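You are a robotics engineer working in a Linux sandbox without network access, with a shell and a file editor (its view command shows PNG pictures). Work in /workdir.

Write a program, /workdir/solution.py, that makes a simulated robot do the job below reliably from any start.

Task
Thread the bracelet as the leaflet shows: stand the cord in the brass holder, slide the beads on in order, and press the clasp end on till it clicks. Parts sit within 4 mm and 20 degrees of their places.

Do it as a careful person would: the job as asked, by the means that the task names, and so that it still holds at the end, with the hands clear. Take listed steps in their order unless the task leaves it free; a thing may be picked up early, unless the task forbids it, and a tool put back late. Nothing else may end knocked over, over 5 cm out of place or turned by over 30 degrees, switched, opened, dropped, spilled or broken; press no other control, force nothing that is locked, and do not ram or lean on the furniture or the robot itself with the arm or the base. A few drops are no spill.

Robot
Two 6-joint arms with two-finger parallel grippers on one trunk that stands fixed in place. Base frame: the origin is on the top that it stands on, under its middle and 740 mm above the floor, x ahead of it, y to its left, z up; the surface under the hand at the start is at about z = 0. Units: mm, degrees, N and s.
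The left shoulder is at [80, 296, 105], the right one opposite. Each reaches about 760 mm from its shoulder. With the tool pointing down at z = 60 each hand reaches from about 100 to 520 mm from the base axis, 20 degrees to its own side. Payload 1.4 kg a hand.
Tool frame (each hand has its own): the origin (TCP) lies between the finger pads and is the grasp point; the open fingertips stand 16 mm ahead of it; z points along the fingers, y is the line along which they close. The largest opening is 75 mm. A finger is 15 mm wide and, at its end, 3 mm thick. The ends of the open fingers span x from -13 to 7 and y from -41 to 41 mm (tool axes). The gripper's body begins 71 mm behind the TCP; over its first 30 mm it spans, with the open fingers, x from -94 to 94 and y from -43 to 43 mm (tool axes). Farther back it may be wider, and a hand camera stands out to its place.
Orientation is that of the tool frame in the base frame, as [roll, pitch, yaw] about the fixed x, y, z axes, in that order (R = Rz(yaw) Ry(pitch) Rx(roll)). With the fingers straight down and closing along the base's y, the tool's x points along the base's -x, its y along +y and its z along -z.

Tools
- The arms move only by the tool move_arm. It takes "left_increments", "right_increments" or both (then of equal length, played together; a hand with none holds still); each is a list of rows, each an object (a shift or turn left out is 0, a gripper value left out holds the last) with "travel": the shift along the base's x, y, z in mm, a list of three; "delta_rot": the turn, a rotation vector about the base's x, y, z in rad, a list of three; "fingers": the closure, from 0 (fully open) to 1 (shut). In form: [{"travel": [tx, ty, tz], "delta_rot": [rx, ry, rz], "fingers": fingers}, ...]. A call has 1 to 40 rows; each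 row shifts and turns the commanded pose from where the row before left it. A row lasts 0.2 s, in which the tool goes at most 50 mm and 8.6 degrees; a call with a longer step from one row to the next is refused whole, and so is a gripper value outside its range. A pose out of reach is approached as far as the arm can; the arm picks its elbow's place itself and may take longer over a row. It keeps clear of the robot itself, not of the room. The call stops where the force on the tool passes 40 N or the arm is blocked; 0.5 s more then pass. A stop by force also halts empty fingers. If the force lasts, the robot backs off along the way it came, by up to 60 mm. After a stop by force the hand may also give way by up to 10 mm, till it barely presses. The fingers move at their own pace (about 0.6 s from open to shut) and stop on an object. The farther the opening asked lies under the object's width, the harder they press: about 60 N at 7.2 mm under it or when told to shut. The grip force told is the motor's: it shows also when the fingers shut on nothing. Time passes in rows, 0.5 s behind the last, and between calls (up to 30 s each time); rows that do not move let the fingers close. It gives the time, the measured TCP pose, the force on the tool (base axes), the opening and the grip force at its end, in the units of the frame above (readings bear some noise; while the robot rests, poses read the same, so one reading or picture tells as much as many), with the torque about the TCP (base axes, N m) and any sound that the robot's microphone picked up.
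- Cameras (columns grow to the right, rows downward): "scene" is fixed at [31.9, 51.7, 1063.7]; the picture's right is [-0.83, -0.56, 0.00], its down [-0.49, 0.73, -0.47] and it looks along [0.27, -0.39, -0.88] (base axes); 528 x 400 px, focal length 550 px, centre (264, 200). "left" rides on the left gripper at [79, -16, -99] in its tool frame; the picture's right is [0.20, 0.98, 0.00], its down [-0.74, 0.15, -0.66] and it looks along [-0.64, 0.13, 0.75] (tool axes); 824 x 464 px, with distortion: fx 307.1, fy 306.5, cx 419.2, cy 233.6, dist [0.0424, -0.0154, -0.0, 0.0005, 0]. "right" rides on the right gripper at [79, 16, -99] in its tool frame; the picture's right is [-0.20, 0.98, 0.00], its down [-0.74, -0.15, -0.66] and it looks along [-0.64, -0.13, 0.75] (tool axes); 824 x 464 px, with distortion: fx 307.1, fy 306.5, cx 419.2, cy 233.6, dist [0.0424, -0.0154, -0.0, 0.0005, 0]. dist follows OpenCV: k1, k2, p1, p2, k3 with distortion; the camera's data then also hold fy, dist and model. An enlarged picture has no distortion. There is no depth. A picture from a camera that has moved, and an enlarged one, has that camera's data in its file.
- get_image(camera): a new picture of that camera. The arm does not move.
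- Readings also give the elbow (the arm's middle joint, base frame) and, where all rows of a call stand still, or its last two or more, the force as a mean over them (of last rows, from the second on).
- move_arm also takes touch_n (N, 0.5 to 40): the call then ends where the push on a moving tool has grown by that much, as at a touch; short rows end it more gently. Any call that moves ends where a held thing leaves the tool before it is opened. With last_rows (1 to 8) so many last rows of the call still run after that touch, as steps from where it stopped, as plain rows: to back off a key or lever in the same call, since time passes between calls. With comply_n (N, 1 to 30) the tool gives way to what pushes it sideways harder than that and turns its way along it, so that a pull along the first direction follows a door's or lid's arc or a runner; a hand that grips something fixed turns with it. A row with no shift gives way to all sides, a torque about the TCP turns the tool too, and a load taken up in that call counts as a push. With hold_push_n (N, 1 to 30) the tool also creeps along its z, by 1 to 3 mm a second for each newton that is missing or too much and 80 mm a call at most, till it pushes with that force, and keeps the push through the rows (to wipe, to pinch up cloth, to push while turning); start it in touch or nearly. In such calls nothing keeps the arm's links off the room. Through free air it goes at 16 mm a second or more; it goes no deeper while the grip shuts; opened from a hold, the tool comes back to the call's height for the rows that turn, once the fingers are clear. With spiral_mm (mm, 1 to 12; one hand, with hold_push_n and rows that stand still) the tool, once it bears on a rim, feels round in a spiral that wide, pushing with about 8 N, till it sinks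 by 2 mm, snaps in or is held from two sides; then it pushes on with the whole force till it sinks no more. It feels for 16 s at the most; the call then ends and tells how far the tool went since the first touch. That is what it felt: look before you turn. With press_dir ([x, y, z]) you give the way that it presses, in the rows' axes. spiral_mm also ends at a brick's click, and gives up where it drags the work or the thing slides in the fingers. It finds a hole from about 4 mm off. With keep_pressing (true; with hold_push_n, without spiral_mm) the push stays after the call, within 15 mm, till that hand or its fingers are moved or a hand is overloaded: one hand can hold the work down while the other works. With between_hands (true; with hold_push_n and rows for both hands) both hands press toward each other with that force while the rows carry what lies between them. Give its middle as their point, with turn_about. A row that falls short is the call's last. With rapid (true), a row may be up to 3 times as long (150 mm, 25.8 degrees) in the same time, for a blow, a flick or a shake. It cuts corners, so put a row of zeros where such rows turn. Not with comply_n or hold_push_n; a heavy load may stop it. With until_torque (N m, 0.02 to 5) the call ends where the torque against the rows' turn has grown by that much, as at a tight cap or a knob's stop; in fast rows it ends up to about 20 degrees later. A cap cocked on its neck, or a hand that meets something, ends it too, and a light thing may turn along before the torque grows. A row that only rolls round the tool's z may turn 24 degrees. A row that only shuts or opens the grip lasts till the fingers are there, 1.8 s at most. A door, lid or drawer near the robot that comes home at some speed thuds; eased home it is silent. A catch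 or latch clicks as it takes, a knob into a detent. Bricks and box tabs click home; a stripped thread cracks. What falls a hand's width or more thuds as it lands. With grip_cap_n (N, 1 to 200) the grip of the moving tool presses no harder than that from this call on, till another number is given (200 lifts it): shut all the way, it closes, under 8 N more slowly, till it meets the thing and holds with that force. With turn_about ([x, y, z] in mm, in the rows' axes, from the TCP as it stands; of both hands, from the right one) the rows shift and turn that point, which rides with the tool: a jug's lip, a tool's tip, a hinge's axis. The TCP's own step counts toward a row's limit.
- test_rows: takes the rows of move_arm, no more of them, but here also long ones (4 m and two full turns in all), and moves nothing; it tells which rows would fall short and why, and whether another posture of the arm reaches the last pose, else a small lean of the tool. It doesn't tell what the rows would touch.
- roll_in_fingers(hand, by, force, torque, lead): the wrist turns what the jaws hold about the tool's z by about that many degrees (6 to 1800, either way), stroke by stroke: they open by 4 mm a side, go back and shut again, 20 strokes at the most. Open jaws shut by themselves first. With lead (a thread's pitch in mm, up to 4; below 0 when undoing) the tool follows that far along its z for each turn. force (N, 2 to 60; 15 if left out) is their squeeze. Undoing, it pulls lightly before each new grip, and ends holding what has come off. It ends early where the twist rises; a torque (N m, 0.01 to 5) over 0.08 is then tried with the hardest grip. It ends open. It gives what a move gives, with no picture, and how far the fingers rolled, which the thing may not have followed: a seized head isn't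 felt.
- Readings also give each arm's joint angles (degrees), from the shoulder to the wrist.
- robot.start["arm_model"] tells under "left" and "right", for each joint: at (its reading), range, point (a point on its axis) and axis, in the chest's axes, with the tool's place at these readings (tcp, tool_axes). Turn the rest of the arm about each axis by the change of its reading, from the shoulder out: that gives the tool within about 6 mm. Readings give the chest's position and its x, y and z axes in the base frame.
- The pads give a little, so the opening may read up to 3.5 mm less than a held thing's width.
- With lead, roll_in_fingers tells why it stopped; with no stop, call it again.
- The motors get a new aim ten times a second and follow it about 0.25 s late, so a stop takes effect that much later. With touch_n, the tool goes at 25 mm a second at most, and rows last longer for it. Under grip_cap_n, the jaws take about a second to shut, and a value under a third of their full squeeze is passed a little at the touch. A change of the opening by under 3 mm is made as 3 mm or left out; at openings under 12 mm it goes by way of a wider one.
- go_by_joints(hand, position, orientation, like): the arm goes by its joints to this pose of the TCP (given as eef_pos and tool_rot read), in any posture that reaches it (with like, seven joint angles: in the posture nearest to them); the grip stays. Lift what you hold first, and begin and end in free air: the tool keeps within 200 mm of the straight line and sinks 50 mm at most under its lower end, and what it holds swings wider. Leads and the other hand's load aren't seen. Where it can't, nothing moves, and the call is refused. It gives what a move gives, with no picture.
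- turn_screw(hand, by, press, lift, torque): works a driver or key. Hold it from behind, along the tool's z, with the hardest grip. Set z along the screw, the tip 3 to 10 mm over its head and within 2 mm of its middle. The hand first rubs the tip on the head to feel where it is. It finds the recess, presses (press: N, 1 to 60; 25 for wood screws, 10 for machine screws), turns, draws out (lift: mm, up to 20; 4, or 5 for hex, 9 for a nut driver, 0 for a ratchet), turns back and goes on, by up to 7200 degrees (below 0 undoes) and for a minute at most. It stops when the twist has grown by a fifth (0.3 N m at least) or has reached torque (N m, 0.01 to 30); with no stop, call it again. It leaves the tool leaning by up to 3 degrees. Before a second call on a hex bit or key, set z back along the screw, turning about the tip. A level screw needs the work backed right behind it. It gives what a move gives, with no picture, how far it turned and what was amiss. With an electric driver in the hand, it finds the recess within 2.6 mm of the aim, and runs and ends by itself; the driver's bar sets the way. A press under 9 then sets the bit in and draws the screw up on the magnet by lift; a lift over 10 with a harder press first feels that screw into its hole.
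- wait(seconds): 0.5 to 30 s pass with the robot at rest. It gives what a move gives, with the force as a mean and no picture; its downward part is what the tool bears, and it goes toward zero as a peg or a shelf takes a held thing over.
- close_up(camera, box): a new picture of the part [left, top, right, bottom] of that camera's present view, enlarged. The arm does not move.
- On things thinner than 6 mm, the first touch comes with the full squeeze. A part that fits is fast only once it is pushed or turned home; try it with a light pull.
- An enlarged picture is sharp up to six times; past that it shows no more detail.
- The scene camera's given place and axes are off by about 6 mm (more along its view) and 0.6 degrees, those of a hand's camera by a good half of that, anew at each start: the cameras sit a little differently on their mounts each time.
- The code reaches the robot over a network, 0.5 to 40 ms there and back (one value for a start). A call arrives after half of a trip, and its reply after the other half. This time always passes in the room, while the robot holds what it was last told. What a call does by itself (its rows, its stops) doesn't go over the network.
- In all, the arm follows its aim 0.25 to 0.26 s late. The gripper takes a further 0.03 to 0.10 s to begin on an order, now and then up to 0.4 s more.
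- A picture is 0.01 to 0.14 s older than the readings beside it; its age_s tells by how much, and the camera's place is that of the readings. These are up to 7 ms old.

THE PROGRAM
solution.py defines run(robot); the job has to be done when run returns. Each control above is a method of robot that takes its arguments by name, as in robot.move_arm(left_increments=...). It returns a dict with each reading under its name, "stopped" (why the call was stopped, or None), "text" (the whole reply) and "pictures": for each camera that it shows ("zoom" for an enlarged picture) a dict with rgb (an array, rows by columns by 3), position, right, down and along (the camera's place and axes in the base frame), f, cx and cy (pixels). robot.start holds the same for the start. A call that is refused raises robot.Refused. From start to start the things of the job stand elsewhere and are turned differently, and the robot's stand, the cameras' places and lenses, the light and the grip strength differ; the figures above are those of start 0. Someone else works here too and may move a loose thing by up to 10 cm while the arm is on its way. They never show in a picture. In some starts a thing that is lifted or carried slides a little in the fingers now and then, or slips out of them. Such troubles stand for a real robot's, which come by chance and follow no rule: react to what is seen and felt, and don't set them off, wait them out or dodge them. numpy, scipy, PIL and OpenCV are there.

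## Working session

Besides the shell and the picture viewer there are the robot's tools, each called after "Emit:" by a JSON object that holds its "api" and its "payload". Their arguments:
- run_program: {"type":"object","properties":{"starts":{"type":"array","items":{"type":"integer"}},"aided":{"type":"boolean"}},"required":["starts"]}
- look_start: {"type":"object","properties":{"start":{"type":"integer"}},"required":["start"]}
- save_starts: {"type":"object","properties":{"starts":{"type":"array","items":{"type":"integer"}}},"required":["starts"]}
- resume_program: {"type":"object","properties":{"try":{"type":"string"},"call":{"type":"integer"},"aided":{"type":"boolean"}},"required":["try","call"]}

Start 0 reads:
t: 0.0
left_eef_pos: [386.9, 220.6, 134.0]
left_tool_rot: [-180.0, -1.6, 179.8]
left_contact_force: [0.0, -0.1, -0.3]
left_ft_torque: [0.02, -0.02, 0.02]
left_width: 75.0
left_gripper_force: 0.0
left_joint angles: [12.0, 26.0, 0.0, 70.8, 84.8, 89.6, 11.8]
left_elbow: [193.1, 272.0, 342.1]
right_eef_pos: [159.1, -542.3, 123.9]
right_tool_rot: [-179.0, -0.2, 179.7]
right_contact_force: [-0.5, -0.7, 0.3]
right_ft_torque: [0.0, 0.0, 0.02]
right_width: 75.0
right_gripper_force: 0.0
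right_joint angles: [-59.0, 1.4, 0.0, 103.5, 74.3, 90.7, -58.8]
right_elbow: [73.9, -322.1, 369.0]
chest position: [0.2, 0.2, 104.9]
chest axes: [[1.0, 0.0, 0.0], [0.0, 1.0, 0.0], [0.0, 0.0, 1.0]]
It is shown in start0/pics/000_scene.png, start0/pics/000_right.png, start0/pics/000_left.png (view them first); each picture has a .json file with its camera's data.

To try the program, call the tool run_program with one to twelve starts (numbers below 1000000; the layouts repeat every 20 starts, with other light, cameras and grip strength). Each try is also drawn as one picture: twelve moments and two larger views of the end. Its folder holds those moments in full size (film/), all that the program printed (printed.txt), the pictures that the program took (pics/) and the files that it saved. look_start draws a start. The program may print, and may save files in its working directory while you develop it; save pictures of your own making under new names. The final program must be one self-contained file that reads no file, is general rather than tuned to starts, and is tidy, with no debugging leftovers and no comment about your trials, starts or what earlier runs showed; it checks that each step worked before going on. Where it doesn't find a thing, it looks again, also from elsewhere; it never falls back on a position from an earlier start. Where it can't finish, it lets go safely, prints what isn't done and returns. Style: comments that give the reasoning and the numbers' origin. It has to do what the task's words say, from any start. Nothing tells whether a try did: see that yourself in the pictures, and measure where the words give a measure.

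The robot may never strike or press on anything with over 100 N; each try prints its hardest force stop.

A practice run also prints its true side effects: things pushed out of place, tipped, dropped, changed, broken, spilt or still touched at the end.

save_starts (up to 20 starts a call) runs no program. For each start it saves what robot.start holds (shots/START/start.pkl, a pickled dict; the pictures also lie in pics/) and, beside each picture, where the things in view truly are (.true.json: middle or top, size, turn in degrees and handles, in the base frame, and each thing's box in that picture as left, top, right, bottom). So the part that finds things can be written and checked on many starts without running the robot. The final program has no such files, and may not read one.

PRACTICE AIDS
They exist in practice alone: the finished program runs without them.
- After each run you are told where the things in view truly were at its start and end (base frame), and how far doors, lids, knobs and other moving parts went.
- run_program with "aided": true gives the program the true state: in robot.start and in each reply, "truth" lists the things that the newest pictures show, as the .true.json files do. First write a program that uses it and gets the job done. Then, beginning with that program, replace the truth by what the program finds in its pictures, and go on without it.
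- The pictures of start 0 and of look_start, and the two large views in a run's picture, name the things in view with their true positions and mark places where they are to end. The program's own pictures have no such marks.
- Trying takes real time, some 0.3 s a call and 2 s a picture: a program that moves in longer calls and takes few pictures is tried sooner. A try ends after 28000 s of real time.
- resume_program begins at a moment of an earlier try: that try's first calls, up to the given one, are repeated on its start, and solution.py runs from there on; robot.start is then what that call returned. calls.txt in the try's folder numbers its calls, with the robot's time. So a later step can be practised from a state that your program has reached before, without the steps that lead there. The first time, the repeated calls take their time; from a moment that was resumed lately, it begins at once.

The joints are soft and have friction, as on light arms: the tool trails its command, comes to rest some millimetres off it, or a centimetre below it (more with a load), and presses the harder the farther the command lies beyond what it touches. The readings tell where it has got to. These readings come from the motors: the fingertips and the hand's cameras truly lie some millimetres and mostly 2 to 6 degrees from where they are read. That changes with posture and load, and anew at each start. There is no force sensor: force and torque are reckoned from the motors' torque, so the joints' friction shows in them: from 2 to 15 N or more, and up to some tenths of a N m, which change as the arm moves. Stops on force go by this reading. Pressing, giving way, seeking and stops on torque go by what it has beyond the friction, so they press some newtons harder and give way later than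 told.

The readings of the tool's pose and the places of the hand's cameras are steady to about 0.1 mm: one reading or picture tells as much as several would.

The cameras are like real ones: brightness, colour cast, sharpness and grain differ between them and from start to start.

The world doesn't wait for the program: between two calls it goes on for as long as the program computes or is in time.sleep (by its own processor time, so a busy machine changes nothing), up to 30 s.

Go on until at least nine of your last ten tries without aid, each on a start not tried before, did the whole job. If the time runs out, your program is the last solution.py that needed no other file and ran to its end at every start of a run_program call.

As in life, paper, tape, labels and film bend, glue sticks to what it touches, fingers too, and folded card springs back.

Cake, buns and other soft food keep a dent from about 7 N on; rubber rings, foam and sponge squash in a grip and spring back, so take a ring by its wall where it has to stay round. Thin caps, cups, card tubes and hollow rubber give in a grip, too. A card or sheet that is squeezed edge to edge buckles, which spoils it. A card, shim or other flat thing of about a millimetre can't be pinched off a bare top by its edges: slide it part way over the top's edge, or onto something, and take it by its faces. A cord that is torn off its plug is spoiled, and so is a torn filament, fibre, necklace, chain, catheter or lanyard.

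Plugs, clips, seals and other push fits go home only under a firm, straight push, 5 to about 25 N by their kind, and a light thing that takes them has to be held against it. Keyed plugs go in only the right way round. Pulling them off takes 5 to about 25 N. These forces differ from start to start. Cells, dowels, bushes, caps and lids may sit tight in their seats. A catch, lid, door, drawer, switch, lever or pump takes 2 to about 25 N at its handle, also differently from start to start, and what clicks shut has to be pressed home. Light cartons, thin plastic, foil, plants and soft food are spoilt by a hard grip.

```bash
cd /workdir; ls -laR . | head -50; cat start0/pics/*.json; nproc; free -g; python3 -V
```

```text
.:
total 16
drwxr-xr-x  4 agent agent 4096 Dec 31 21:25 .
drwxr-xr-x 22 root  root  4096 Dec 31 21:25 ..
drwxr-xr-x  2 agent agent 4096 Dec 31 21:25 pics
drwxr-xr-x  3 agent agent 4096 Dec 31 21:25 start0

./pics:
total 8
drwxr-xr-x 2 agent agent 4096 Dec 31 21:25 .
drwxr-xr-x 4 agent agent 4096 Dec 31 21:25 ..

./start0:
total 12
drwxr-xr-x 3 agent agent 4096 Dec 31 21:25 .
drwxr-xr-x 4 agent agent 4096 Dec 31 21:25 ..
drwxr-xr-x 2 agent agent 4096 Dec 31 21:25 pics

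./start0/pics:
total 1188
drwxr-xr-x 2 agent agent   4096 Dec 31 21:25 .
drwxr-xr-x 3 agent agent   4096 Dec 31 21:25 ..
-rw-r--r-- 1 agent agent    270 Jan  1  1970 000_left.json
-rw-r--r-- 1 agent agent 452995 Jan  1  1970 000_left.png
-rw-r--r-- 1 agent agent    273 Jan  1  1970 000_right.json
-rw-r--r-- 1 agent agent 422046 Jan  1  1970 000_right.png
-rw-r--r-- 1 agent agent    195 Jan  1  1970 000_scene.json
-rw-r--r-- 1 agent agent 313220 Jan  1  1970 000_scene.png
{"position": [309.8, 204.0, 235.5], "right": [-0.2018, 0.9794, 0.0048], "down": [0.7564, 0.1528, 0.636], "along": [0.6222, 0.1319, -0.7716], "f": 307.1, "cx": 419.2, "cy": 233.6, "fy": 306.5, "dist": [0.0424, -0.0154, -0.0, 0.0005, 0], "model": "radial", "age_s": 0.036}{"position": [81.6, -523.6, 222.4], "right": [0.2055, 0.9785, -0.0181], "down": [0.7399, -0.1432, 0.6573], "along": [0.6406, -0.1485, -0.7534], "f": 307.1, "cx": 419.2, "cy": 233.6, "fy": 306.5, "dist": [0.0424, -0.0154, -0.0, 0.0005, 0], "model": "radial", "age_s": 0.046}{"position": [31.9, 51.7, 1063.7], "right": [-0.8276, -0.5613, 0.0], "down": [-0.4946, 0.7293, -0.4728], "along": [0.2654, -0.3913, -0.8812], "f": 549.5, "cx": 264.0, "cy": 200.0, "age_s": 0.104}2
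               total        used        free      shared  buff/cache   available
Mem:               3           0           3           0           0           3
Swap:              0           0           0
Python 3.13.15
```

View /workdir/start0/pics/000_scene.png

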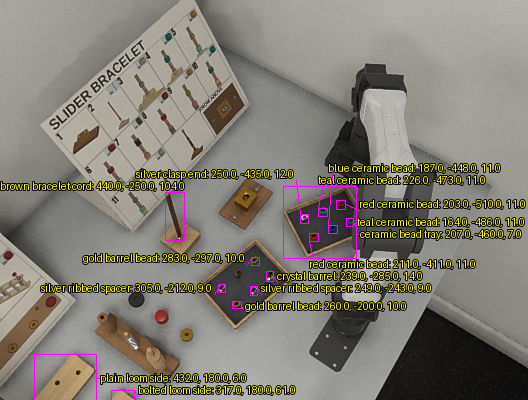

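View /workdir/start0/pics/000_right.png

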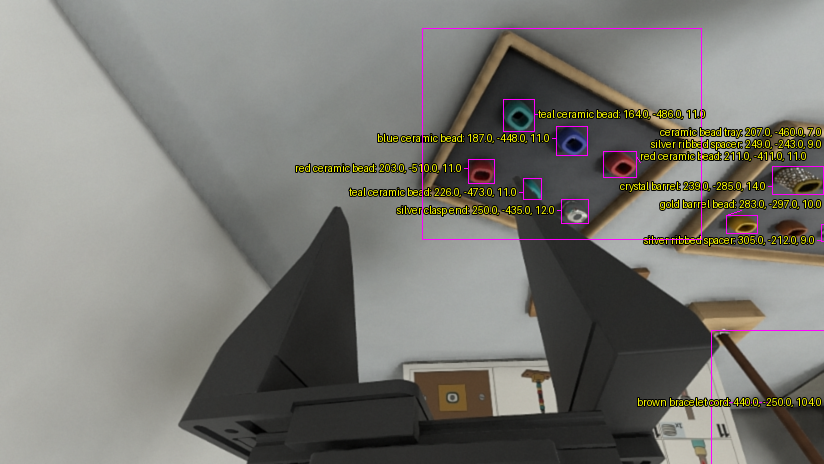

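View /workdir/start0/pics/000_left.png

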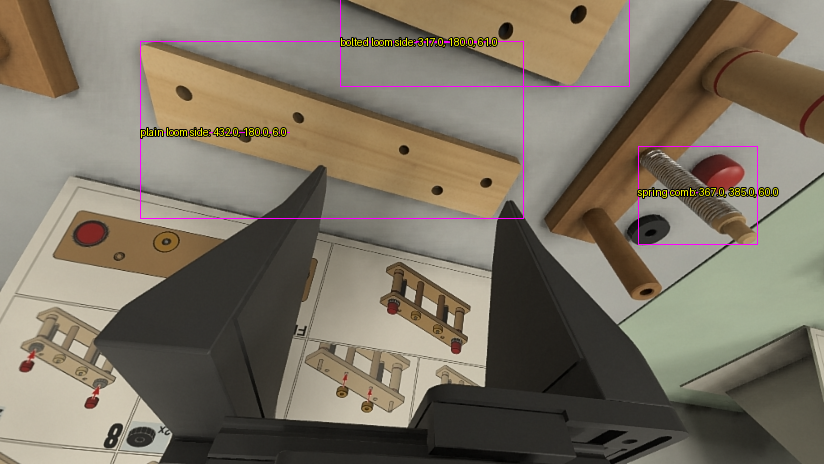

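Emit:
{"api": "save_starts", "payload": {"starts": [0,1,2,3,4,5,6,7,8,9,10,11,12,13,14,15,16,17,18,19]}}

```text
shots/0: start.pkl, pics/000_scene.true.json, pics/000_right.true.json, pics/000_left.true.json
shots/1: start.pkl, pics/000_scene.true.json, pics/000_right.true.json, pics/000_left.true.json
shots/2: start.pkl, pics/000_scene.true.json, pics/000_right.true.json, pics/000_left.true.json
shots/3: start.pkl, pics/000_scene.true.json, pics/000_right.true.json, pics/000_left.true.json
shots/4: start.pkl, pics/000_scene.true.json, pics/000_right.true.json, pics/000_left.true.json
shots/5: start.pkl, pics/000_scene.true.json, pics/000_right.true.json, pics/000_left.true.json
shots/6: start.pkl, pics/000_scene.true.json, pics/000_right.true.json, pics/000_left.true.json
shots/7: start.pkl, pics/000_scene.true.json, pics/000_right.true.json, pics/000_left.true.json
shots/8: start.pkl, pics/000_scene.true.json, pics/000_right.true.json, pics/000_left.true.json
shots/9: start.pkl, pics/000_scene.true.json, pics/000_right.true.json, pics/000_left.true.json
shots/10: start.pkl, pics/000_scene.true.json, pics/000_right.true.json, pics/000_left.true.json
shots/11: start.pkl, pics/000_scene.true.json, pics/000_right.true.json, pics/000_left.true.json
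shots/12: start.pkl, pics/000_scene.true.json, pics/000_right.true.json, pics/000_left.true.json
shots/13: start.pkl, pics/000_scene.true.json, pics/000_right.true.json, pics/000_left.true.json
shots/14: start.pkl, pics/000_scene.true.json, pics/000_right.true.json, pics/000_left.true.json
shots/15: start.pkl, pics/000_scene.true.json, pics/000_right.true.json, pics/000_left.true.json
shots/16: start.pkl, pics/000_scene.true.json, pics/000_right.true.json, pics/000_left.true.json
shots/17: start.pkl, pics/000_scene.true.json, pics/000_right.true.json, pics/000_left.true.json
shots/18: start.pkl, pics/000_scene.true.json, pics/000_right.true.json, pics/000_left.true.json
shots/19: start.pkl, pics/000_scene.true.json, pics/000_right.true.json, pics/000_left.true.json
```

```bash
cd /workdir; ls -R shots/0; cat shots/0/pics/000_scene.true.json; echo; cat shots/0/pics/000_right.true.json; python3 -c "
import pickle
d=pickle.load(open('shots/0/start.pkl','rb'))
for k,v in d.items():
    if k=='pictures':
        for c,p in v.items(): print(c,{a:(b if a!='rgb' else b.shape) for a,b in p.items()})
    else: print(k,v)
"; pip list 2>/dev/null
```

```text
shots/0:
pics
start.pkl

shots/0/pics:
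000_left.json
000_left.png
000_left.true.json
000_right.json
000_right.png
000_right.true.json
000_scene.json
000_scene.png
000_scene.true.json
{"time_s": 0.0, "things": [{"name": "silver ribbed spacer", "centre": [305.0, -212.0, 9.0], "size": [15.0, 11.0, 9.0], "yaw": -95.0, "tilt": 0, "foot_top_z": [4.0, 13.0], "box": [218, 284, 225, 292]}, {"name": "teal ceramic bead", "centre": [164.0, -486.0, 11.0], "size": [18.0, 14.0, 13.0], "yaw": -133.0, "tilt": 0, "foot_top_z": [4.0, 17.0], "box": [346, 218, 353, 226]}, {"name": "gold barrel bead", "centre": [260.0, -200.0, 10.0], "size": [16.0, 12.0, 11.0], "yaw": -124.0, "tilt": 0, "foot_top_z": [4.0, 15.0], "box": [232, 301, 241, 308]}, {"name": "red ceramic bead", "centre": [203.0, -510.0, 11.0], "size": [18.0, 14.0, 13.0], "yaw": -104.0, "tilt": 0, "foot_top_z": [4.0, 17.0], "box": [336, 200, 345, 209]}, {"name": "crystal barrel", "centre": [239.0, -285.0, 14.0], "size": [15.0, 11.0, 20.0], "yaw": -91.0, "tilt": 0, "foot_top_z": [4.0, 24.0], "box": [266, 271, 273, 281]}, {"name": "red ceramic bead", "centre": [211.0, -411.0, 11.0], "size": [18.0, 14.0, 13.0], "yaw": -125.0, "tilt": 0, "foot_top_z": [4.0, 17.0], "box": [309, 233, 318, 241]}, {"name": "gold barrel bead", "centre": [283.0, -297.0, 10.0], "size": [16.0, 12.0, 11.0], "yaw": -103.0, "tilt": 0, "foot_top_z": [4.0, 15.0], "box": [251, 257, 259, 265]}, {"name": "teal ceramic bead", "centre": [226.0, -473.0, 11.0], "size": [18.0, 14.0, 13.0], "yaw": -141.0, "tilt": 0, "foot_top_z": [4.0, 17.0], "box": [318, 208, 327, 216]}, {"name": "silver ribbed spacer", "centre": [249.0, -243.0, 9.0], "size": [15.0, 11.0, 9.0], "yaw": -87.0, "tilt": 0, "foot_top_z": [4.0, 13.0], "box": [250, 286, 257, 295]}, {"name": "brown bracelet cord", "centre": [440.0, -250.0, 104.0], "size":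 [15.0, 11.0, 195.0], "yaw": -92.0, "tilt": 0, "foot_top_z": [6.0, 201.0], "box": [165, 192, 184, 240]}, {"name": "silver clasp end", "centre": [250.0, -435.0, 12.0], "size": [15.0, 11.0, 16.0], "yaw": -122.0, "tilt": 0, "foot_top_z": [4.0, 20.0], "box": [300, 214, 308, 223]}, {"name": "plain loom side", "centre": [432.0, 180.0, 6.0], "size": [260.0, 56.0, 12.0], "yaw": -90.0, "tilt": 0, "foot_top_z": [0.0, 12.0], "box": [34, 354, 96, 400]}, {"name": "bolted loom side", "centre": [317.0, 180.0, 61.0], "size": [260.0, 56.0, 122.0], "yaw": -90.0, "tilt": 0, "foot_top_z": [0.0, 122.0], "box": [111, 390, 134, 400]}, {"name": "blue ceramic bead", "centre": [187.0, -448.0, 11.0], "size": [18.0, 14.0, 13.0], "yaw": -129.0, "tilt": 0, "foot_top_z": [4.0, 17.0], "box": [328, 225, 337, 233]}, {"name": "ceramic bead tray", "centre": [207.0, -460.0, 7.0], "size": [156.0, 118.0, 14.0], "yaw": -122.0, "tilt": 0, "foot_top_z": [0.0, 14.0], "box": [283, 186, 356, 258]}, {"name": "spring comb", "centre": [367.0, 385.0, 60.0], "size": [14.0, 14.0, 101.0], "yaw": -90.0, "tilt": 0, "foot_top_z": [9.0, 110.0]}]}
{"time_s": 0.0, "things": [{"name": "silver ribbed spacer", "centre": [305.0, -212.0, 9.0], "size": [15.0, 11.0, 9.0], "yaw": -95.0, "tilt": 0, "foot_top_z": [4.0, 13.0], "box": [821, 224, 848, 241]}, {"name": "teal ceramic bead", "centre": [164.0, -486.0, 11.0], "size": [18.0, 14.0, 13.0], "yaw": -133.0, "tilt": 0, "foot_top_z": [4.0, 17.0], "box": [503, 99, 534, 131]}, {"name": "gold barrel bead", "centre": [260.0, -200.0, 10.0], "size": [16.0, 12.0, 11.0], "yaw": -124.0, "tilt": 0, "foot_top_z": [4.0, 15.0]}, {"name": "red ceramic bead", "centre": [203.0, -510.0, 11.0], "size": [18.0, 14.0, 13.0], "yaw": -104.0, "tilt": 0, "foot_top_z": [4.0, 17.0], "box": [468, 159, 494, 183]}, {"name":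 "crystal barrel", "centre": [239.0, -285.0, 14.0], "size": [15.0, 11.0, 20.0], "yaw": -91.0, "tilt": 0, "foot_top_z": [4.0, 24.0], "box": [772, 166, 823, 194]}, {"name": "red ceramic bead", "centre": [211.0, -411.0, 11.0], "size": [18.0, 14.0, 13.0], "yaw": -125.0, "tilt": 0, "foot_top_z": [4.0, 17.0], "box": [603, 151, 636, 177]}, {"name": "gold barrel bead", "centre": [283.0, -297.0, 10.0], "size": [16.0, 12.0, 11.0], "yaw": -103.0, "tilt": 0, "foot_top_z": [4.0, 15.0], "box": [726, 215, 757, 233]}, {"name": "teal ceramic bead", "centre": [226.0, -473.0, 11.0], "size": [18.0, 14.0, 13.0], "yaw": -141.0, "tilt": 0, "foot_top_z": [4.0, 17.0], "box": [523, 178, 541, 199]}, {"name": "silver ribbed spacer", "centre": [249.0, -243.0, 9.0], "size": [15.0, 11.0, 9.0], "yaw": -87.0, "tilt": 0, "foot_top_z": [4.0, 13.0], "box": [826, 172, 848, 191]}, {"name": "brown bracelet cord", "centre": [440.0, -250.0, 104.0], "size": [15.0, 11.0, 195.0], "yaw": -92.0, "tilt": 0, "foot_top_z": [6.0, 201.0], "box": [711, 330, 834, 473]}, {"name": "silver clasp end", "centre": [250.0, -435.0, 12.0], "size": [15.0, 11.0, 16.0], "yaw": -122.0, "tilt": 0, "foot_top_z": [4.0, 20.0], "box": [561, 199, 588, 223]}, {"name": "plain loom side", "centre": [432.0, 180.0, 6.0], "size": [260.0, 56.0, 12.0], "yaw": -90.0, "tilt": 0, "foot_top_z": [0.0, 12.0]}, {"name": "bolted loom side", "centre": [317.0, 180.0, 61.0], "size": [260.0, 56.0, 122.0], "yaw": -90.0, "tilt": 0, "foot_top_z": [0.0, 122.0]}, {"name": "blue ceramic bead", "centre": [187.0, -448.0, 11.0], "size": [18.0, 14.0, 13.0], "yaw": -129.0, "tilt": 0, "foot_top_z": [4.0, 17.0], "box": [556, 126, 587, 155]}, {"name": "ceramic bead tray", "centre": [207.0, -460.0, 7.0], "size": [156.0, 118.0, 14.0], "yaw": -122.0, "tilt": 0, "foot_top_z": [0.0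, 14.0], "box": [422, 28, 701, 239]}, {"name": "spring comb", "centre": [367.0, 385.0, 60.0], "size": [14.0, 14.0, 101.0], "yaw": -90.0, "tilt": 0, "foot_top_z": [9.0, 110.0]}]}stopped None
text t: 0.0
left_eef_pos: [386.9, 220.6, 134.0]
left_tool_rot: [-180.0, -1.6, 179.8]
left_contact_force: [0.0, -0.1, -0.3]
left_ft_torque: [0.02, -0.02, 0.02]
left_width: 75.0
left_gripper_force: 0.0
left_joint angles: [12.0, 26.0, 0.0, 70.8, 84.8, 89.6, 11.8]
left_elbow: [193.1, 272.0, 342.1]
right_eef_pos: [159.1, -542.3, 123.9]
right_tool_rot: [-179.0, -0.2, 179.7]
right_contact_force: [-0.5, -0.7, 0.3]
right_ft_torque: [0.0, 0.0, 0.02]
right_width: 75.0
right_gripper_force: 0.0
right_joint angles: [-59.0, 1.4, 0.0, 103.5, 74.3, 90.7, -58.8]
right_elbow: [73.9, -322.1, 369.0]
chest position: [0.2, 0.2, 104.9]
chest axes: [[1.0, 0.0, 0.0], [0.0, 1.0, 0.0], [0.0, 0.0, 1.0]]
t 0.0
left_eef_pos [386.9, 220.6, 134.0]
left_tool_rot [-180.0, -1.6, 179.8]
left_contact_force [0.0, -0.1, -0.3]
left_ft_torque [0.02, -0.02, 0.02]
left_width 75.0
left_gripper_force 0.0
left_joint angles [12.0, 26.0, 0.0, 70.8, 84.8, 89.6, 11.8]
left_elbow [193.1, 272.0, 342.1]
right_eef_pos [159.1, -542.3, 123.9]
right_tool_rot [-179.0, -0.2, 179.7]
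right_contact_force [-0.5, -0.7, 0.3]
right_ft_torque [0.0, 0.0, 0.02]
right_width 75.0
right_gripper_force 0.0
right_joint angles [-59.0, 1.4, 0.0, 103.5, 74.3, 90.7, -58.8]
right_elbow [73.9, -322.1, 369.0]
chest position [0.2, 0.2, 104.9]
chest axes [[1.0, 0.0, 0.0], [0.0, 1.0, 0.0], [0.0, 0.0, 1.0]]
scene {'position': array([  31.9,   51.7, 1063.7]), 'right': array([-0.8276, -0.5613,  0.    ]), 'down': array([-0.4946,  0.7293, -0.4728]), 'along': array([ 0.2654, -0.3913, -0.8812]), 'f': 549.5, 'cx': 264.0, 'cy': 200.0, 'age_s': 0.104, 'rgb': (400, 528, 3)}
right {'position': array([  81.6, -523.6,  222.4]), 'right': array([ 0.2055,  0.9785, -0.0181]), 'down': array([ 0.7399, -0.1432,  0.6573]), 'along': array([ 0.6406, -0.1485, -0.7534]), 'f': 307.1, 'cx': 419.2, 'cy': 233.6, 'fy': 306.5, 'dist': array([ 0.0424, -0.0154, -0.    ,  0.0005,  0.    ]), 'model': 'radial', 'age_s': 0.046, 'rgb': (464, 824, 3)}
left {'position': array([309.8, 204. , 235.5]), 'right': array([-0.2018,  0.9794,  0.0048]), 'down': array([0.7564, 0.1528, 0.636 ]), 'along': array([ 0.6222,  0.1319, -0.7716]), 'f': 307.1, 'cx': 419.2, 'cy': 233.6, 'fy': 306.5, 'dist': array([ 0.0424, -0.0154, -0.    ,  0.0005,  0.    ]), 'model': 'radial', 'age_s': 0.036, 'rgb': (464, 824, 3)}
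arm_model {'left': {'at': [11.98, 25.97, 0.0, 70.81, 84.77, 89.64, 11.81], 'range': [[-148.0, 173.0], [-88.0, 118.0], [0.0, 0.0], [2.0, 175.0], [-88.0, 88.0], [2.0, 178.0], [-118.0, 118.0]], 'point': [[60.0, 300.0, -40.9], [79.6, 295.8, 0.0], [79.6, 295.8, 0.0], [192.6, 271.8, 237.4], [437.6, 219.9, 268.0], [474.2, 212.1, 193.0], [434.6, 220.3, 158.8]], 'axis': [[0.0, 0.0, -1.0], [0.2075, 0.9782, 0.0], [0.0, 0.0, 0.0], [0.2075, 0.9782, 0.0], [0.2075, 0.9782, 0.0], [0.9779, -0.2075, -0.027], [0.0277, 0.0005, 0.9996]], 'slides': [False, False, False, False, False, False, False], 'tcp': [387.0, 220.4, 29.0], 'tool_axes': [[-0.9996, 0.0029, 0.0277], [0.0029, 1.0, -0.0006], [-0.0277, -0.0005, -0.9996]]}, 'right': {'at': [-59.04, 1.35, 0.0, 103.54, 74.32, 90.68, -58.78], 'range': [[-148.0, 173.0], [-88.0, 118.0], [0.0, 0.0], [2.0, 175.0], [-88.0, 88.0], [2.0, 178.0], [-118.0, 118.0]], 'point': [[60.0, -300.0, -40.9], [70.3, -317.1, 0.0], [70.3, -317.1, 0.0], [73.5, -322.5, 264.0], [203.3, -538.7, 259.0], [224.1, -573.5, 185.5], [203.7, -540.2, 149.7]], 'axis': [[0.0, 0.0, 1.0], [0.8575, 0.5145, 0.0], [0.0, 0.0, 0.0], [0.8575, 0.5145, 0.0], [0.8575, 0.5145, 0.0], [-0.5144, 0.8574, -0.0136], [-0.0031, -0.0178, -0.9998]], 'slides': [False, False, False, False, False, False, False], 'tcp': [159.2, -542.4, 18.8], 'tool_axes': [[-1.0, 0.0045, 0.003], [0.0045, 0.9998, -0.0178], [-0.0031, -0.0178, -0.9998]]}}
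```

```bash
cd /workdir; mkdir -p my; python3 -c "
import pickle, numpy as np, cv2
for g in range(5):
    ims=[]
    for s in range(4*g,4*g+4):
        d=pickle.load(open(f'shots/{s}/start.pkl','rb'))
        im=d['pictures']['scene']['rgb'][:,:,::-1].copy()
        im=cv2.resize(im,None,fx=1.5,fy=1.5,interpolation=cv2.INTER_CUBIC)
        cv2.putText(im,str(s),(5,25),0,0.9,(0,255,255),2)
        ims.append(im)
    cv2.imwrite(f'my/sc{g}.png',np.vstack([np.hstack(ims[:2]),np.hstack(ims[2:])]))
"
```

```text
(no output)
```

View /workdir/my/sc0.png

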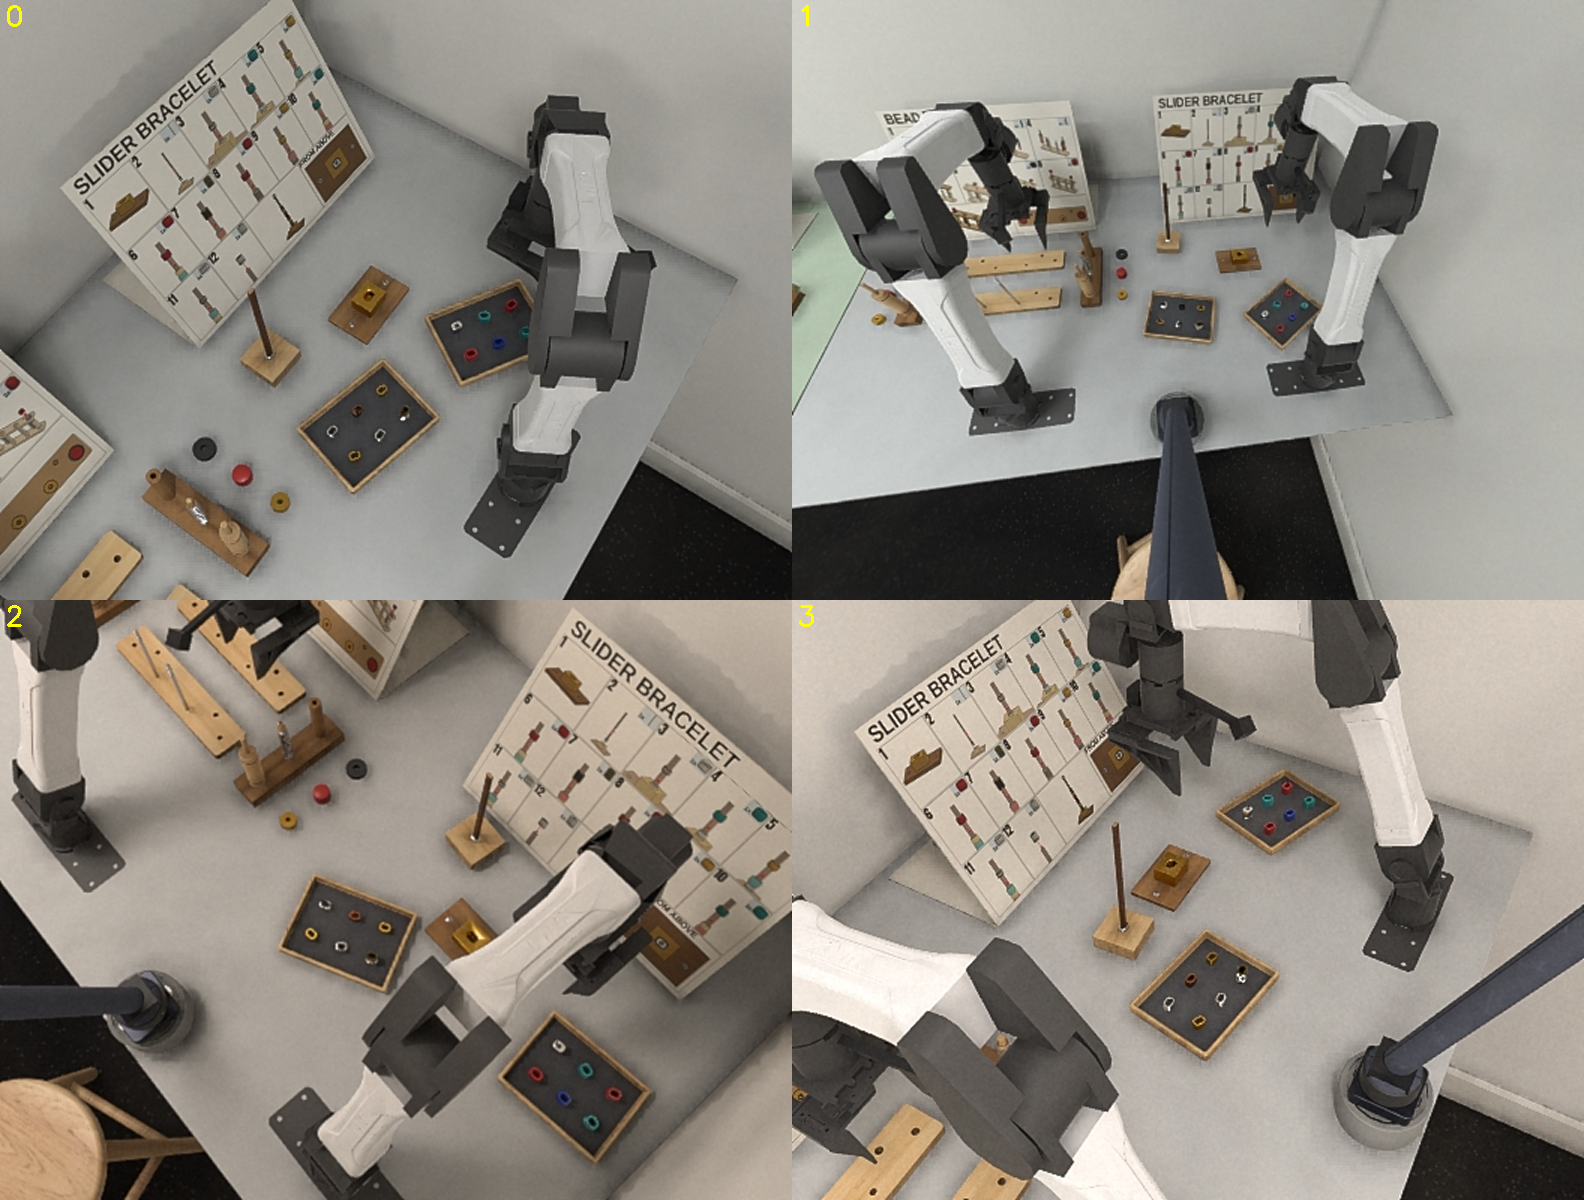

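View /workdir/my/sc1.png

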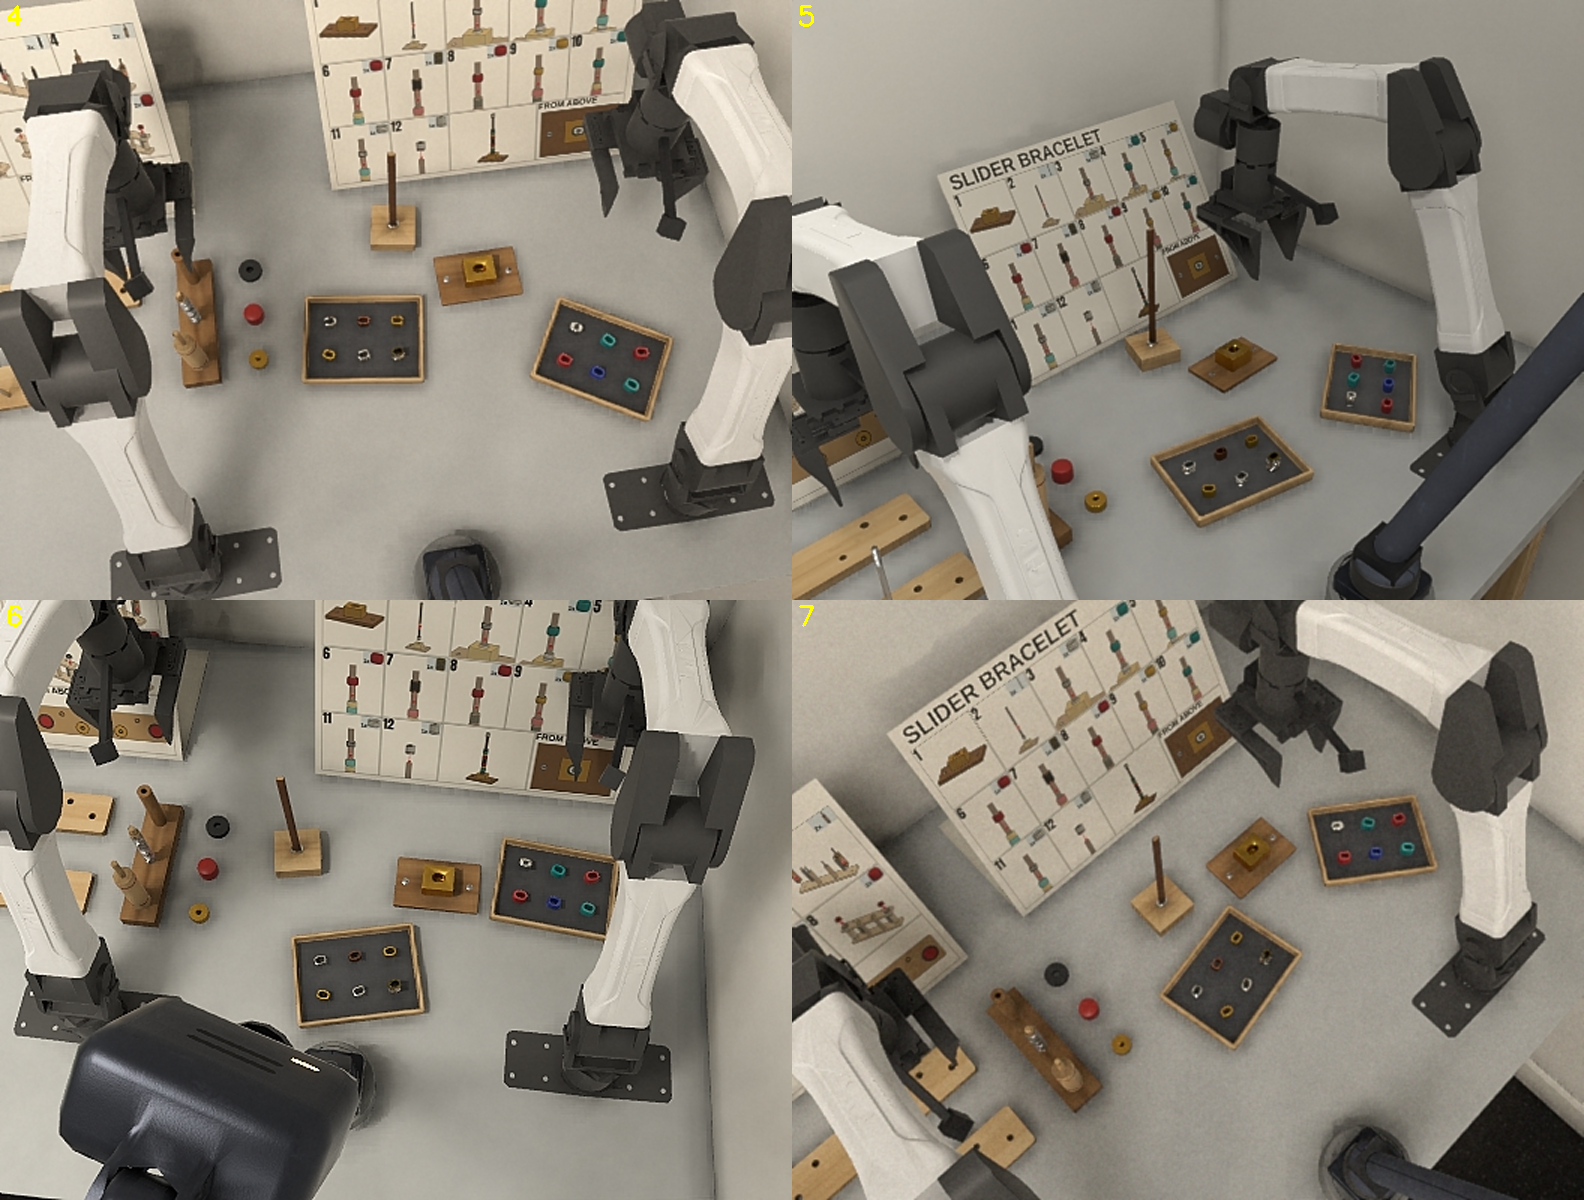

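```bash
cd /workdir; python3 -c "
import pickle, json, numpy as np
for s in range(20):
    d=pickle.load(open(f'shots/{s}/start.pkl','rb'))
    t=json.load(open(f'shots/{s}/pics/000_scene.true.json'))['things']
    print(s,'L',d['left_eef_pos'],'R',d['right_eef_pos'],'cam',d['pictures']['scene']['position'],d['pictures']['scene']['f'], d['chest position'])
    for x in sorted(t,key=lambda x:x['name']):
        if any(k in x['name'] for k in ['cord','holder','tray','clasp','leaflet']): print('    ',x['name'],x['centre'],x['size'],x['yaw'])
    print('    ',sorted(x['name'].replace(' ceramic bead','') for x in t))
"; python3 -c "import scipy, cv2, numpy, PIL; print(scipy.__version__, cv2.__version__, numpy.__version__, PIL.__version__)"
```

```text
0 L [386.9, 220.6, 134.0] R [159.1, -542.3, 123.9] cam [  31.9   51.7 1063.7] 549.5 [0.2, 0.2, 104.9]
     brown bracelet cord [440.0, -250.0, 104.0] [15.0, 11.0, 195.0] -92.0
     ceramic bead tray [207.0, -460.0, 7.0] [156.0, 118.0, 14.0] -122.0
     silver clasp end [250.0, -435.0, 12.0] [15.0, 11.0, 16.0] -122.0
     ['blue', 'bolted loom side', 'brown bracelet cord', 'ceramic bead tray', 'crystal barrel', 'gold barrel bead', 'gold barrel bead', 'plain loom side', 'red', 'red', 'silver clasp end', 'silver ribbed spacer', 'silver ribbed spacer', 'spring comb', 'teal', 'teal']
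1 L [397.6, 297.0, 109.9] R [397.5, -296.7, 118.6] cam [-90.1  -8.1 624.2] 200.0 [0.1, -0.1, 104.9]
     beech cord block [453.0, -25.0, 11.0] [60.0, 60.0, 22.0] -99.0
     bracelet leaflet [625.0, -230.0, 133.0] [420.0, 193.0, 265.0] -90.0
     brown bracelet cord [453.0, -25.0, 104.0] [15.0, 11.0, 195.0] -99.0
     ceramic bead tray [212.0, -274.0, 7.0] [156.0, 118.0, 14.0] -55.0
     loom leaflet [626.0, 380.0, 133.0] [420.0, 193.0, 265.0] -90.0
     ['beech cord block', 'black ratchet disc', 'bolted loom side', 'bracelet leaflet', 'brass thumb nut', 'brown bracelet cord', 'ceramic bead tray', 'loom leaflet', 'oak parts rack', 'oak spacer tube', 'oak spacer tube', 'plain loom side', 'red roller knob', 'spring comb', 'spring comb', 'warp roller']
2 L [397.1, 296.6, 110.4] R [396.1, -296.6, 119.4] cam [ 106.7 -355.2 1020.3] 526.7 [-0.1, -0.1, 105.1]
     brown bracelet cord [482.0, -96.0, 104.0] [15.0, 11.0, 195.0] -95.0
     silver clasp end [364.0, -378.0, 12.0] [15.0, 11.0, 16.0] -83.0
     ['bolted loom side', 'brown bracelet cord', 'crystal barrel', 'gold barrel bead', 'gold barrel bead', 'oak spacer tube', 'plain loom side', 'red', 'red', 'silver clasp end', 'silver ribbed spacer', 'silver ribbed spacer', 'spring comb', 'teal', 'teal', 'warp roller']
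3 L [397.3, 296.4, 110.1] R [397.1, -296.4, 118.5] cam [-10.9 471.1 806.2] 529.8 [-0.2, -0.1, 105.0]
     brown bracelet cord [378.0, -75.0, 104.0] [15.0, 11.0, 195.0] -85.0
     silver clasp end [338.0, -367.0, 12.0] [15.0, 11.0, 16.0] -109.0
     ['bolted loom side', 'brown bracelet cord', 'crystal barrel', 'gold barrel bead', 'gold barrel bead', 'oak parts rack', 'oak spacer tube', 'plain loom side', 'red', 'red', 'silver clasp end', 'silver ribbed spacer', 'silver ribbed spacer', 'spring comb', 'teal', 'teal']
4 L [398.3, 296.4, 124.5] R [396.8, -296.7, 113.9] cam [-11.   63.  972.6] 524.5 [0.0, 0.1, 105.1]
     brown bracelet cord [462.0, 2.0, 104.0] [15.0, 11.0, 195.0] -100.0
     silver clasp end [281.0, -210.0, 12.0] [15.0, 11.0, 16.0] -121.0
     ['brown bracelet cord', 'crystal barrel', 'gold barrel bead', 'gold barrel bead', 'oak parts rack', 'oak spacer tube', 'red', 'red', 'red roller knob', 'silver clasp end', 'silver ribbed spacer', 'silver ribbed spacer', 'spring comb', 'teal', 'teal', 'warp roller']
5 L [396.4, 296.7, 117.1] R [398.2, -296.8, 124.9] cam [-242.5  494.   686.3] 549.5 [0.2, 0.1, 105.1]
     brown bracelet cord [473.0, -137.0, 104.0] [15.0, 11.0, 195.0] -107.0
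     silver clasp end [211.0, -246.0, 12.0] [15.0, 11.0, 16.0] -58.0
     ['bolted loom side', 'brown bracelet cord', 'crystal barrel', 'gold barrel bead', 'gold barrel bead', 'oak spacer tube', 'plain loom side', 'red', 'red', 'silver clasp end', 'silver ribbed spacer', 'silver ribbed spacer', 'spring comb', 'teal', 'teal', 'warp roller']
6 L [398.7, 296.6, 115.7] R [397.8, -297.1, 117.7] cam [-160.2  -87.   983.4] 549.5 [0.1, -0.0, 105.0]
     brown bracelet cord [301.0, 87.0, 104.0] [15.0, 11.0, 195.0] -80.0
     ceramic bead tray [288.0, -253.0, 7.0] [156.0, 118.0, 14.0] -96.0
     silver clasp end [315.0, -212.0, 12.0] [15.0, 11.0, 16.0] -96.0
     ['black ratchet disc', 'brown bracelet cord', 'ceramic bead tray', 'crystal barrel', 'gold barrel bead', 'gold barrel bead', 'oak parts rack', 'oak spacer tube', 'red', 'red', 'silver clasp end', 'silver ribbed spacer', 'silver ribbed spacer', 'spring comb', 'teal', 'teal']
7 L [398.3, 296.6, 116.4] R [397.3, -296.7, 118.9] cam [ 84.6 183.3 965.2] 514.5 [-0.1, -0.0, 105.0]
     brown bracelet cord [406.0, -61.0, 104.0] [15.0, 11.0, 195.0] -91.0
     silver clasp end [325.0, -315.0, 12.0] [15.0, 11.0, 16.0] -125.0
     ['bolted loom side', 'brown bracelet cord', 'crystal barrel', 'gold barrel bead', 'gold barrel bead', 'oak parts rack', 'oak spacer tube', 'plain loom side', 'red', 'red', 'silver clasp end', 'silver ribbed spacer', 'spring comb', 'teal', 'teal', 'warp roller']
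8 L [396.7, 297.0, 101.9] R [397.1, -296.6, 118.0] cam [-174.2  508.2 1162.1] 549.5 [-0.2, 0.1, 105.0]
     brown bracelet cord [472.0, -121.0, 104.0] [15.0, 11.0, 195.0] -76.0
     ceramic bead tray [275.0, -359.0, 7.0] [156.0, 118.0, 14.0] -112.0
     silver clasp end [313.0, -327.0, 12.0] [15.0, 11.0, 16.0] -112.0
     ['bolted loom side', 'brown bracelet cord', 'ceramic bead tray', 'crystal barrel', 'gold barrel bead', 'gold barrel bead', 'oak parts rack', 'oak spacer tube', 'plain loom side', 'red', 'red', 'silver clasp end', 'spring comb', 'teal', 'teal', 'warp roller']
9 L [396.2, 296.9, 111.0] R [396.6, -296.1, 119.4] cam [-94.6  61.4 980.6] 519.7 [-0.0, -0.0, 105.1]
     brown bracelet cord [375.0, -128.0, 104.0] [15.0, 11.0, 195.0] -66.0
     silver clasp end [274.0, -268.0, 12.0] [15.0, 11.0, 16.0] -117.0
     ['black ratchet disc', 'brown bracelet cord', 'crystal barrel', 'gold barrel bead', 'gold barrel bead', 'oak parts rack', 'oak spacer tube', 'red', 'red', 'red roller knob', 'silver clasp end', 'silver ribbed spacer', 'silver ribbed spacer', 'spring comb', 'teal', 'teal']
10 L [397.5, 296.5, 110.0] R [398.1, -296.7, 117.8] cam [-174.5  373.1  805.4] 549.5 [0.0, 0.0, 105.1]
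     brown bracelet cord [450.0, -113.0, 104.0] [15.0, 11.0, 195.0] -72.0
     silver clasp end [319.0, -362.0, 12.0] [15.0, 11.0, 16.0] -98.0
     ['bolted loom side', 'brown bracelet cord', 'crystal barrel', 'gold barrel bead', 'gold barrel bead', 'oak spacer tube', 'plain loom side', 'red', 'red', 'silver clasp end', 'silver ribbed spacer', 'silver ribbed spacer', 'spring comb', 'teal', 'teal', 'warp roller']
11 L [395.0, 296.5, 112.6] R [397.7, -296.9, 118.1] cam [-252.3  469.6  715.5] 549.5 [-0.0, -0.1, 105.1]
     brown bracelet cord [415.0, -100.0, 104.0] [15.0, 11.0, 195.0] -113.0
     silver clasp end [265.0, -226.0, 12.0] [15.0, 11.0, 16.0] -91.0
     ['bolted loom side', 'brown bracelet cord', 'crystal barrel', 'gold barrel bead', 'gold barrel bead', 'oak spacer tube', 'plain loom side', 'red', 'red', 'silver clasp end', 'silver ribbed spacer', 'silver ribbed spacer', 'spring comb', 'teal', 'teal', 'warp roller']
12 L [397.1, 296.7, 127.2] R [397.3, -296.8, 123.0] cam [ 14.1 497.6 868.3] 549.5 [-0.1, 0.0, 104.9]
     brown bracelet cord [388.0, 75.0, 104.0] [15.0, 11.0, 195.0] -90.0
     silver clasp end [292.0, -160.0, 12.0] [15.0, 11.0, 16.0] -87.0
     ['brown bracelet cord', 'crystal barrel', 'gold barrel bead', 'gold barrel bead', 'oak parts rack', 'oak spacer tube', 'red', 'red', 'red roller knob', 'silver clasp end', 'silver ribbed spacer', 'silver ribbed spacer', 'spring comb', 'teal', 'teal', 'warp roller']
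13 L [395.7, 296.8, 109.9] R [397.8, -296.7, 118.0] cam [  57.5 -271.7 1020.6] 547.0 [-0.1, 0.2, 104.9]
     brown bracelet cord [433.0, -96.0, 104.0] [15.0, 11.0, 195.0] -90.0
     ceramic bead tray [234.0, -369.0, 7.0] [156.0, 118.0, 14.0] -92.0
     ['bolted loom side', 'brown bracelet cord', 'ceramic bead tray', 'crystal barrel', 'gold barrel bead', 'gold barrel bead', 'oak parts rack', 'oak spacer tube', 'plain loom side', 'red', 'red roller knob', 'silver ribbed spacer', 'silver ribbed spacer', 'spring comb', 'teal', 'warp roller']
14 L [396.0, 296.2, 114.8] R [396.1, -296.9, 123.1] cam [ 117.  -229.8 1053.9] 523.4 [-0.0, -0.2, 104.9]
     brown bracelet cord [394.0, -19.0, 104.0] [15.0, 11.0, 195.0] -108.0
     ceramic bead tray [314.0, -406.0, 7.0] [156.0, 118.0, 14.0] -51.0
     ['black ratchet disc', 'blue', 'bolted loom side', 'brown bracelet cord', 'ceramic bead tray', 'crystal barrel', 'gold barrel bead', 'oak parts rack', 'oak spacer tube', 'plain loom side', 'red', 'red roller knob', 'spring comb', 'teal', 'teal', 'warp roller']
15 L [396.2, 297.0, 109.9] R [396.7, -296.6, 118.6] cam [ -16.  -346.4 1039.5] 549.5 [-0.1, 0.1, 105.0]
     brown bracelet cord [430.0, -92.0, 104.0] [15.0, 11.0, 195.0] -80.0
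     silver clasp end [415.0, -374.0, 12.0] [15.0, 11.0, 16.0] -69.0
     ['bolted loom side', 'brown bracelet cord', 'crystal barrel', 'gold barrel bead', 'gold barrel bead', 'oak spacer tube', 'plain loom side', 'red', 'red', 'silver clasp end', 'silver ribbed spacer', 'silver ribbed spacer', 'spring comb', 'teal', 'teal', 'warp roller']
16 L [397.5, 296.6, 109.4] R [397.5, -297.1, 117.7] cam [ -4.6 505.6 821.8] 549.5 [-0.1, -0.0, 105.0]
     brown bracelet cord [356.0, 22.0, 104.0] [15.0, 11.0, 195.0] -75.0
     ceramic bead tray [334.0, -296.0, 7.0] [156.0, 118.0, 14.0] -76.0
     silver clasp end [346.0, -248.0, 12.0] [15.0, 11.0, 16.0] -76.0
     ['black ratchet disc', 'blue', 'brown bracelet cord', 'ceramic bead tray', 'crystal barrel', 'gold barrel bead', 'gold barrel bead', 'oak spacer tube', 'red', 'red', 'silver clasp end', 'silver ribbed spacer', 'silver ribbed spacer', 'spring comb', 'teal', 'teal']
17 L [393.7, 296.4, 111.7] R [397.8, -296.8, 118.3] cam [  73.9 -270.4 1056.2] 510.3 [-0.0, -0.0, 104.9]
     brown bracelet cord [440.0, -63.0, 104.0] [15.0, 11.0, 195.0] -63.0
     ceramic bead tray [305.0, -382.0, 7.0] [156.0, 118.0, 14.0] -99.0
     silver clasp end [335.0, -342.0, 12.0] [15.0, 11.0, 16.0] -99.0
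     ['black ratchet disc', 'bolted loom side', 'brown bracelet cord', 'ceramic bead tray', 'crystal barrel', 'gold barrel bead', 'oak parts rack', 'oak spacer tube', 'plain loom side', 'red', 'red roller knob', 'silver clasp end', 'spring comb', 'teal', 'teal', 'warp roller']
18 L [398.2, 296.5, 115.2] R [396.9, -296.4, 117.8] cam [-361.1  560.4  488. ] 549.5 [0.1, -0.1, 105.0]
     brown bracelet cord [366.0, -81.0, 104.0] [15.0, 11.0, 195.0] -91.0
     silver clasp end [264.0, -254.0, 12.0] [15.0, 11.0, 16.0] -86.0
     ['bolted loom side', 'brown bracelet cord', 'crystal barrel', 'gold barrel bead', 'gold barrel bead', 'oak parts rack', 'oak spacer tube', 'plain loom side', 'red', 'red', 'silver clasp end', 'silver ribbed spacer', 'silver ribbed spacer', 'spring comb', 'teal', 'teal']
19 L [398.8, 296.6, 124.7] R [396.7, -296.7, 117.4] cam [-226.7  372.   808.2] 549.5 [0.2, -0.2, 104.9]
     brown bracelet cord [351.0, -11.0, 104.0] [15.0, 11.0, 195.0] -64.0
     silver clasp end [237.0, -310.0, 12.0] [15.0, 11.0, 16.0] -55.0
     ['brown bracelet cord', 'crystal barrel', 'gold barrel bead', 'gold barrel bead', 'oak parts rack', 'oak spacer tube', 'plain loom side', 'red', 'red', 'silver clasp end', 'silver ribbed spacer', 'silver ribbed spacer', 'spring comb', 'teal', 'teal', 'warp roller']
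1.16.1 4.12.0 2.3.5 12.3.0
```

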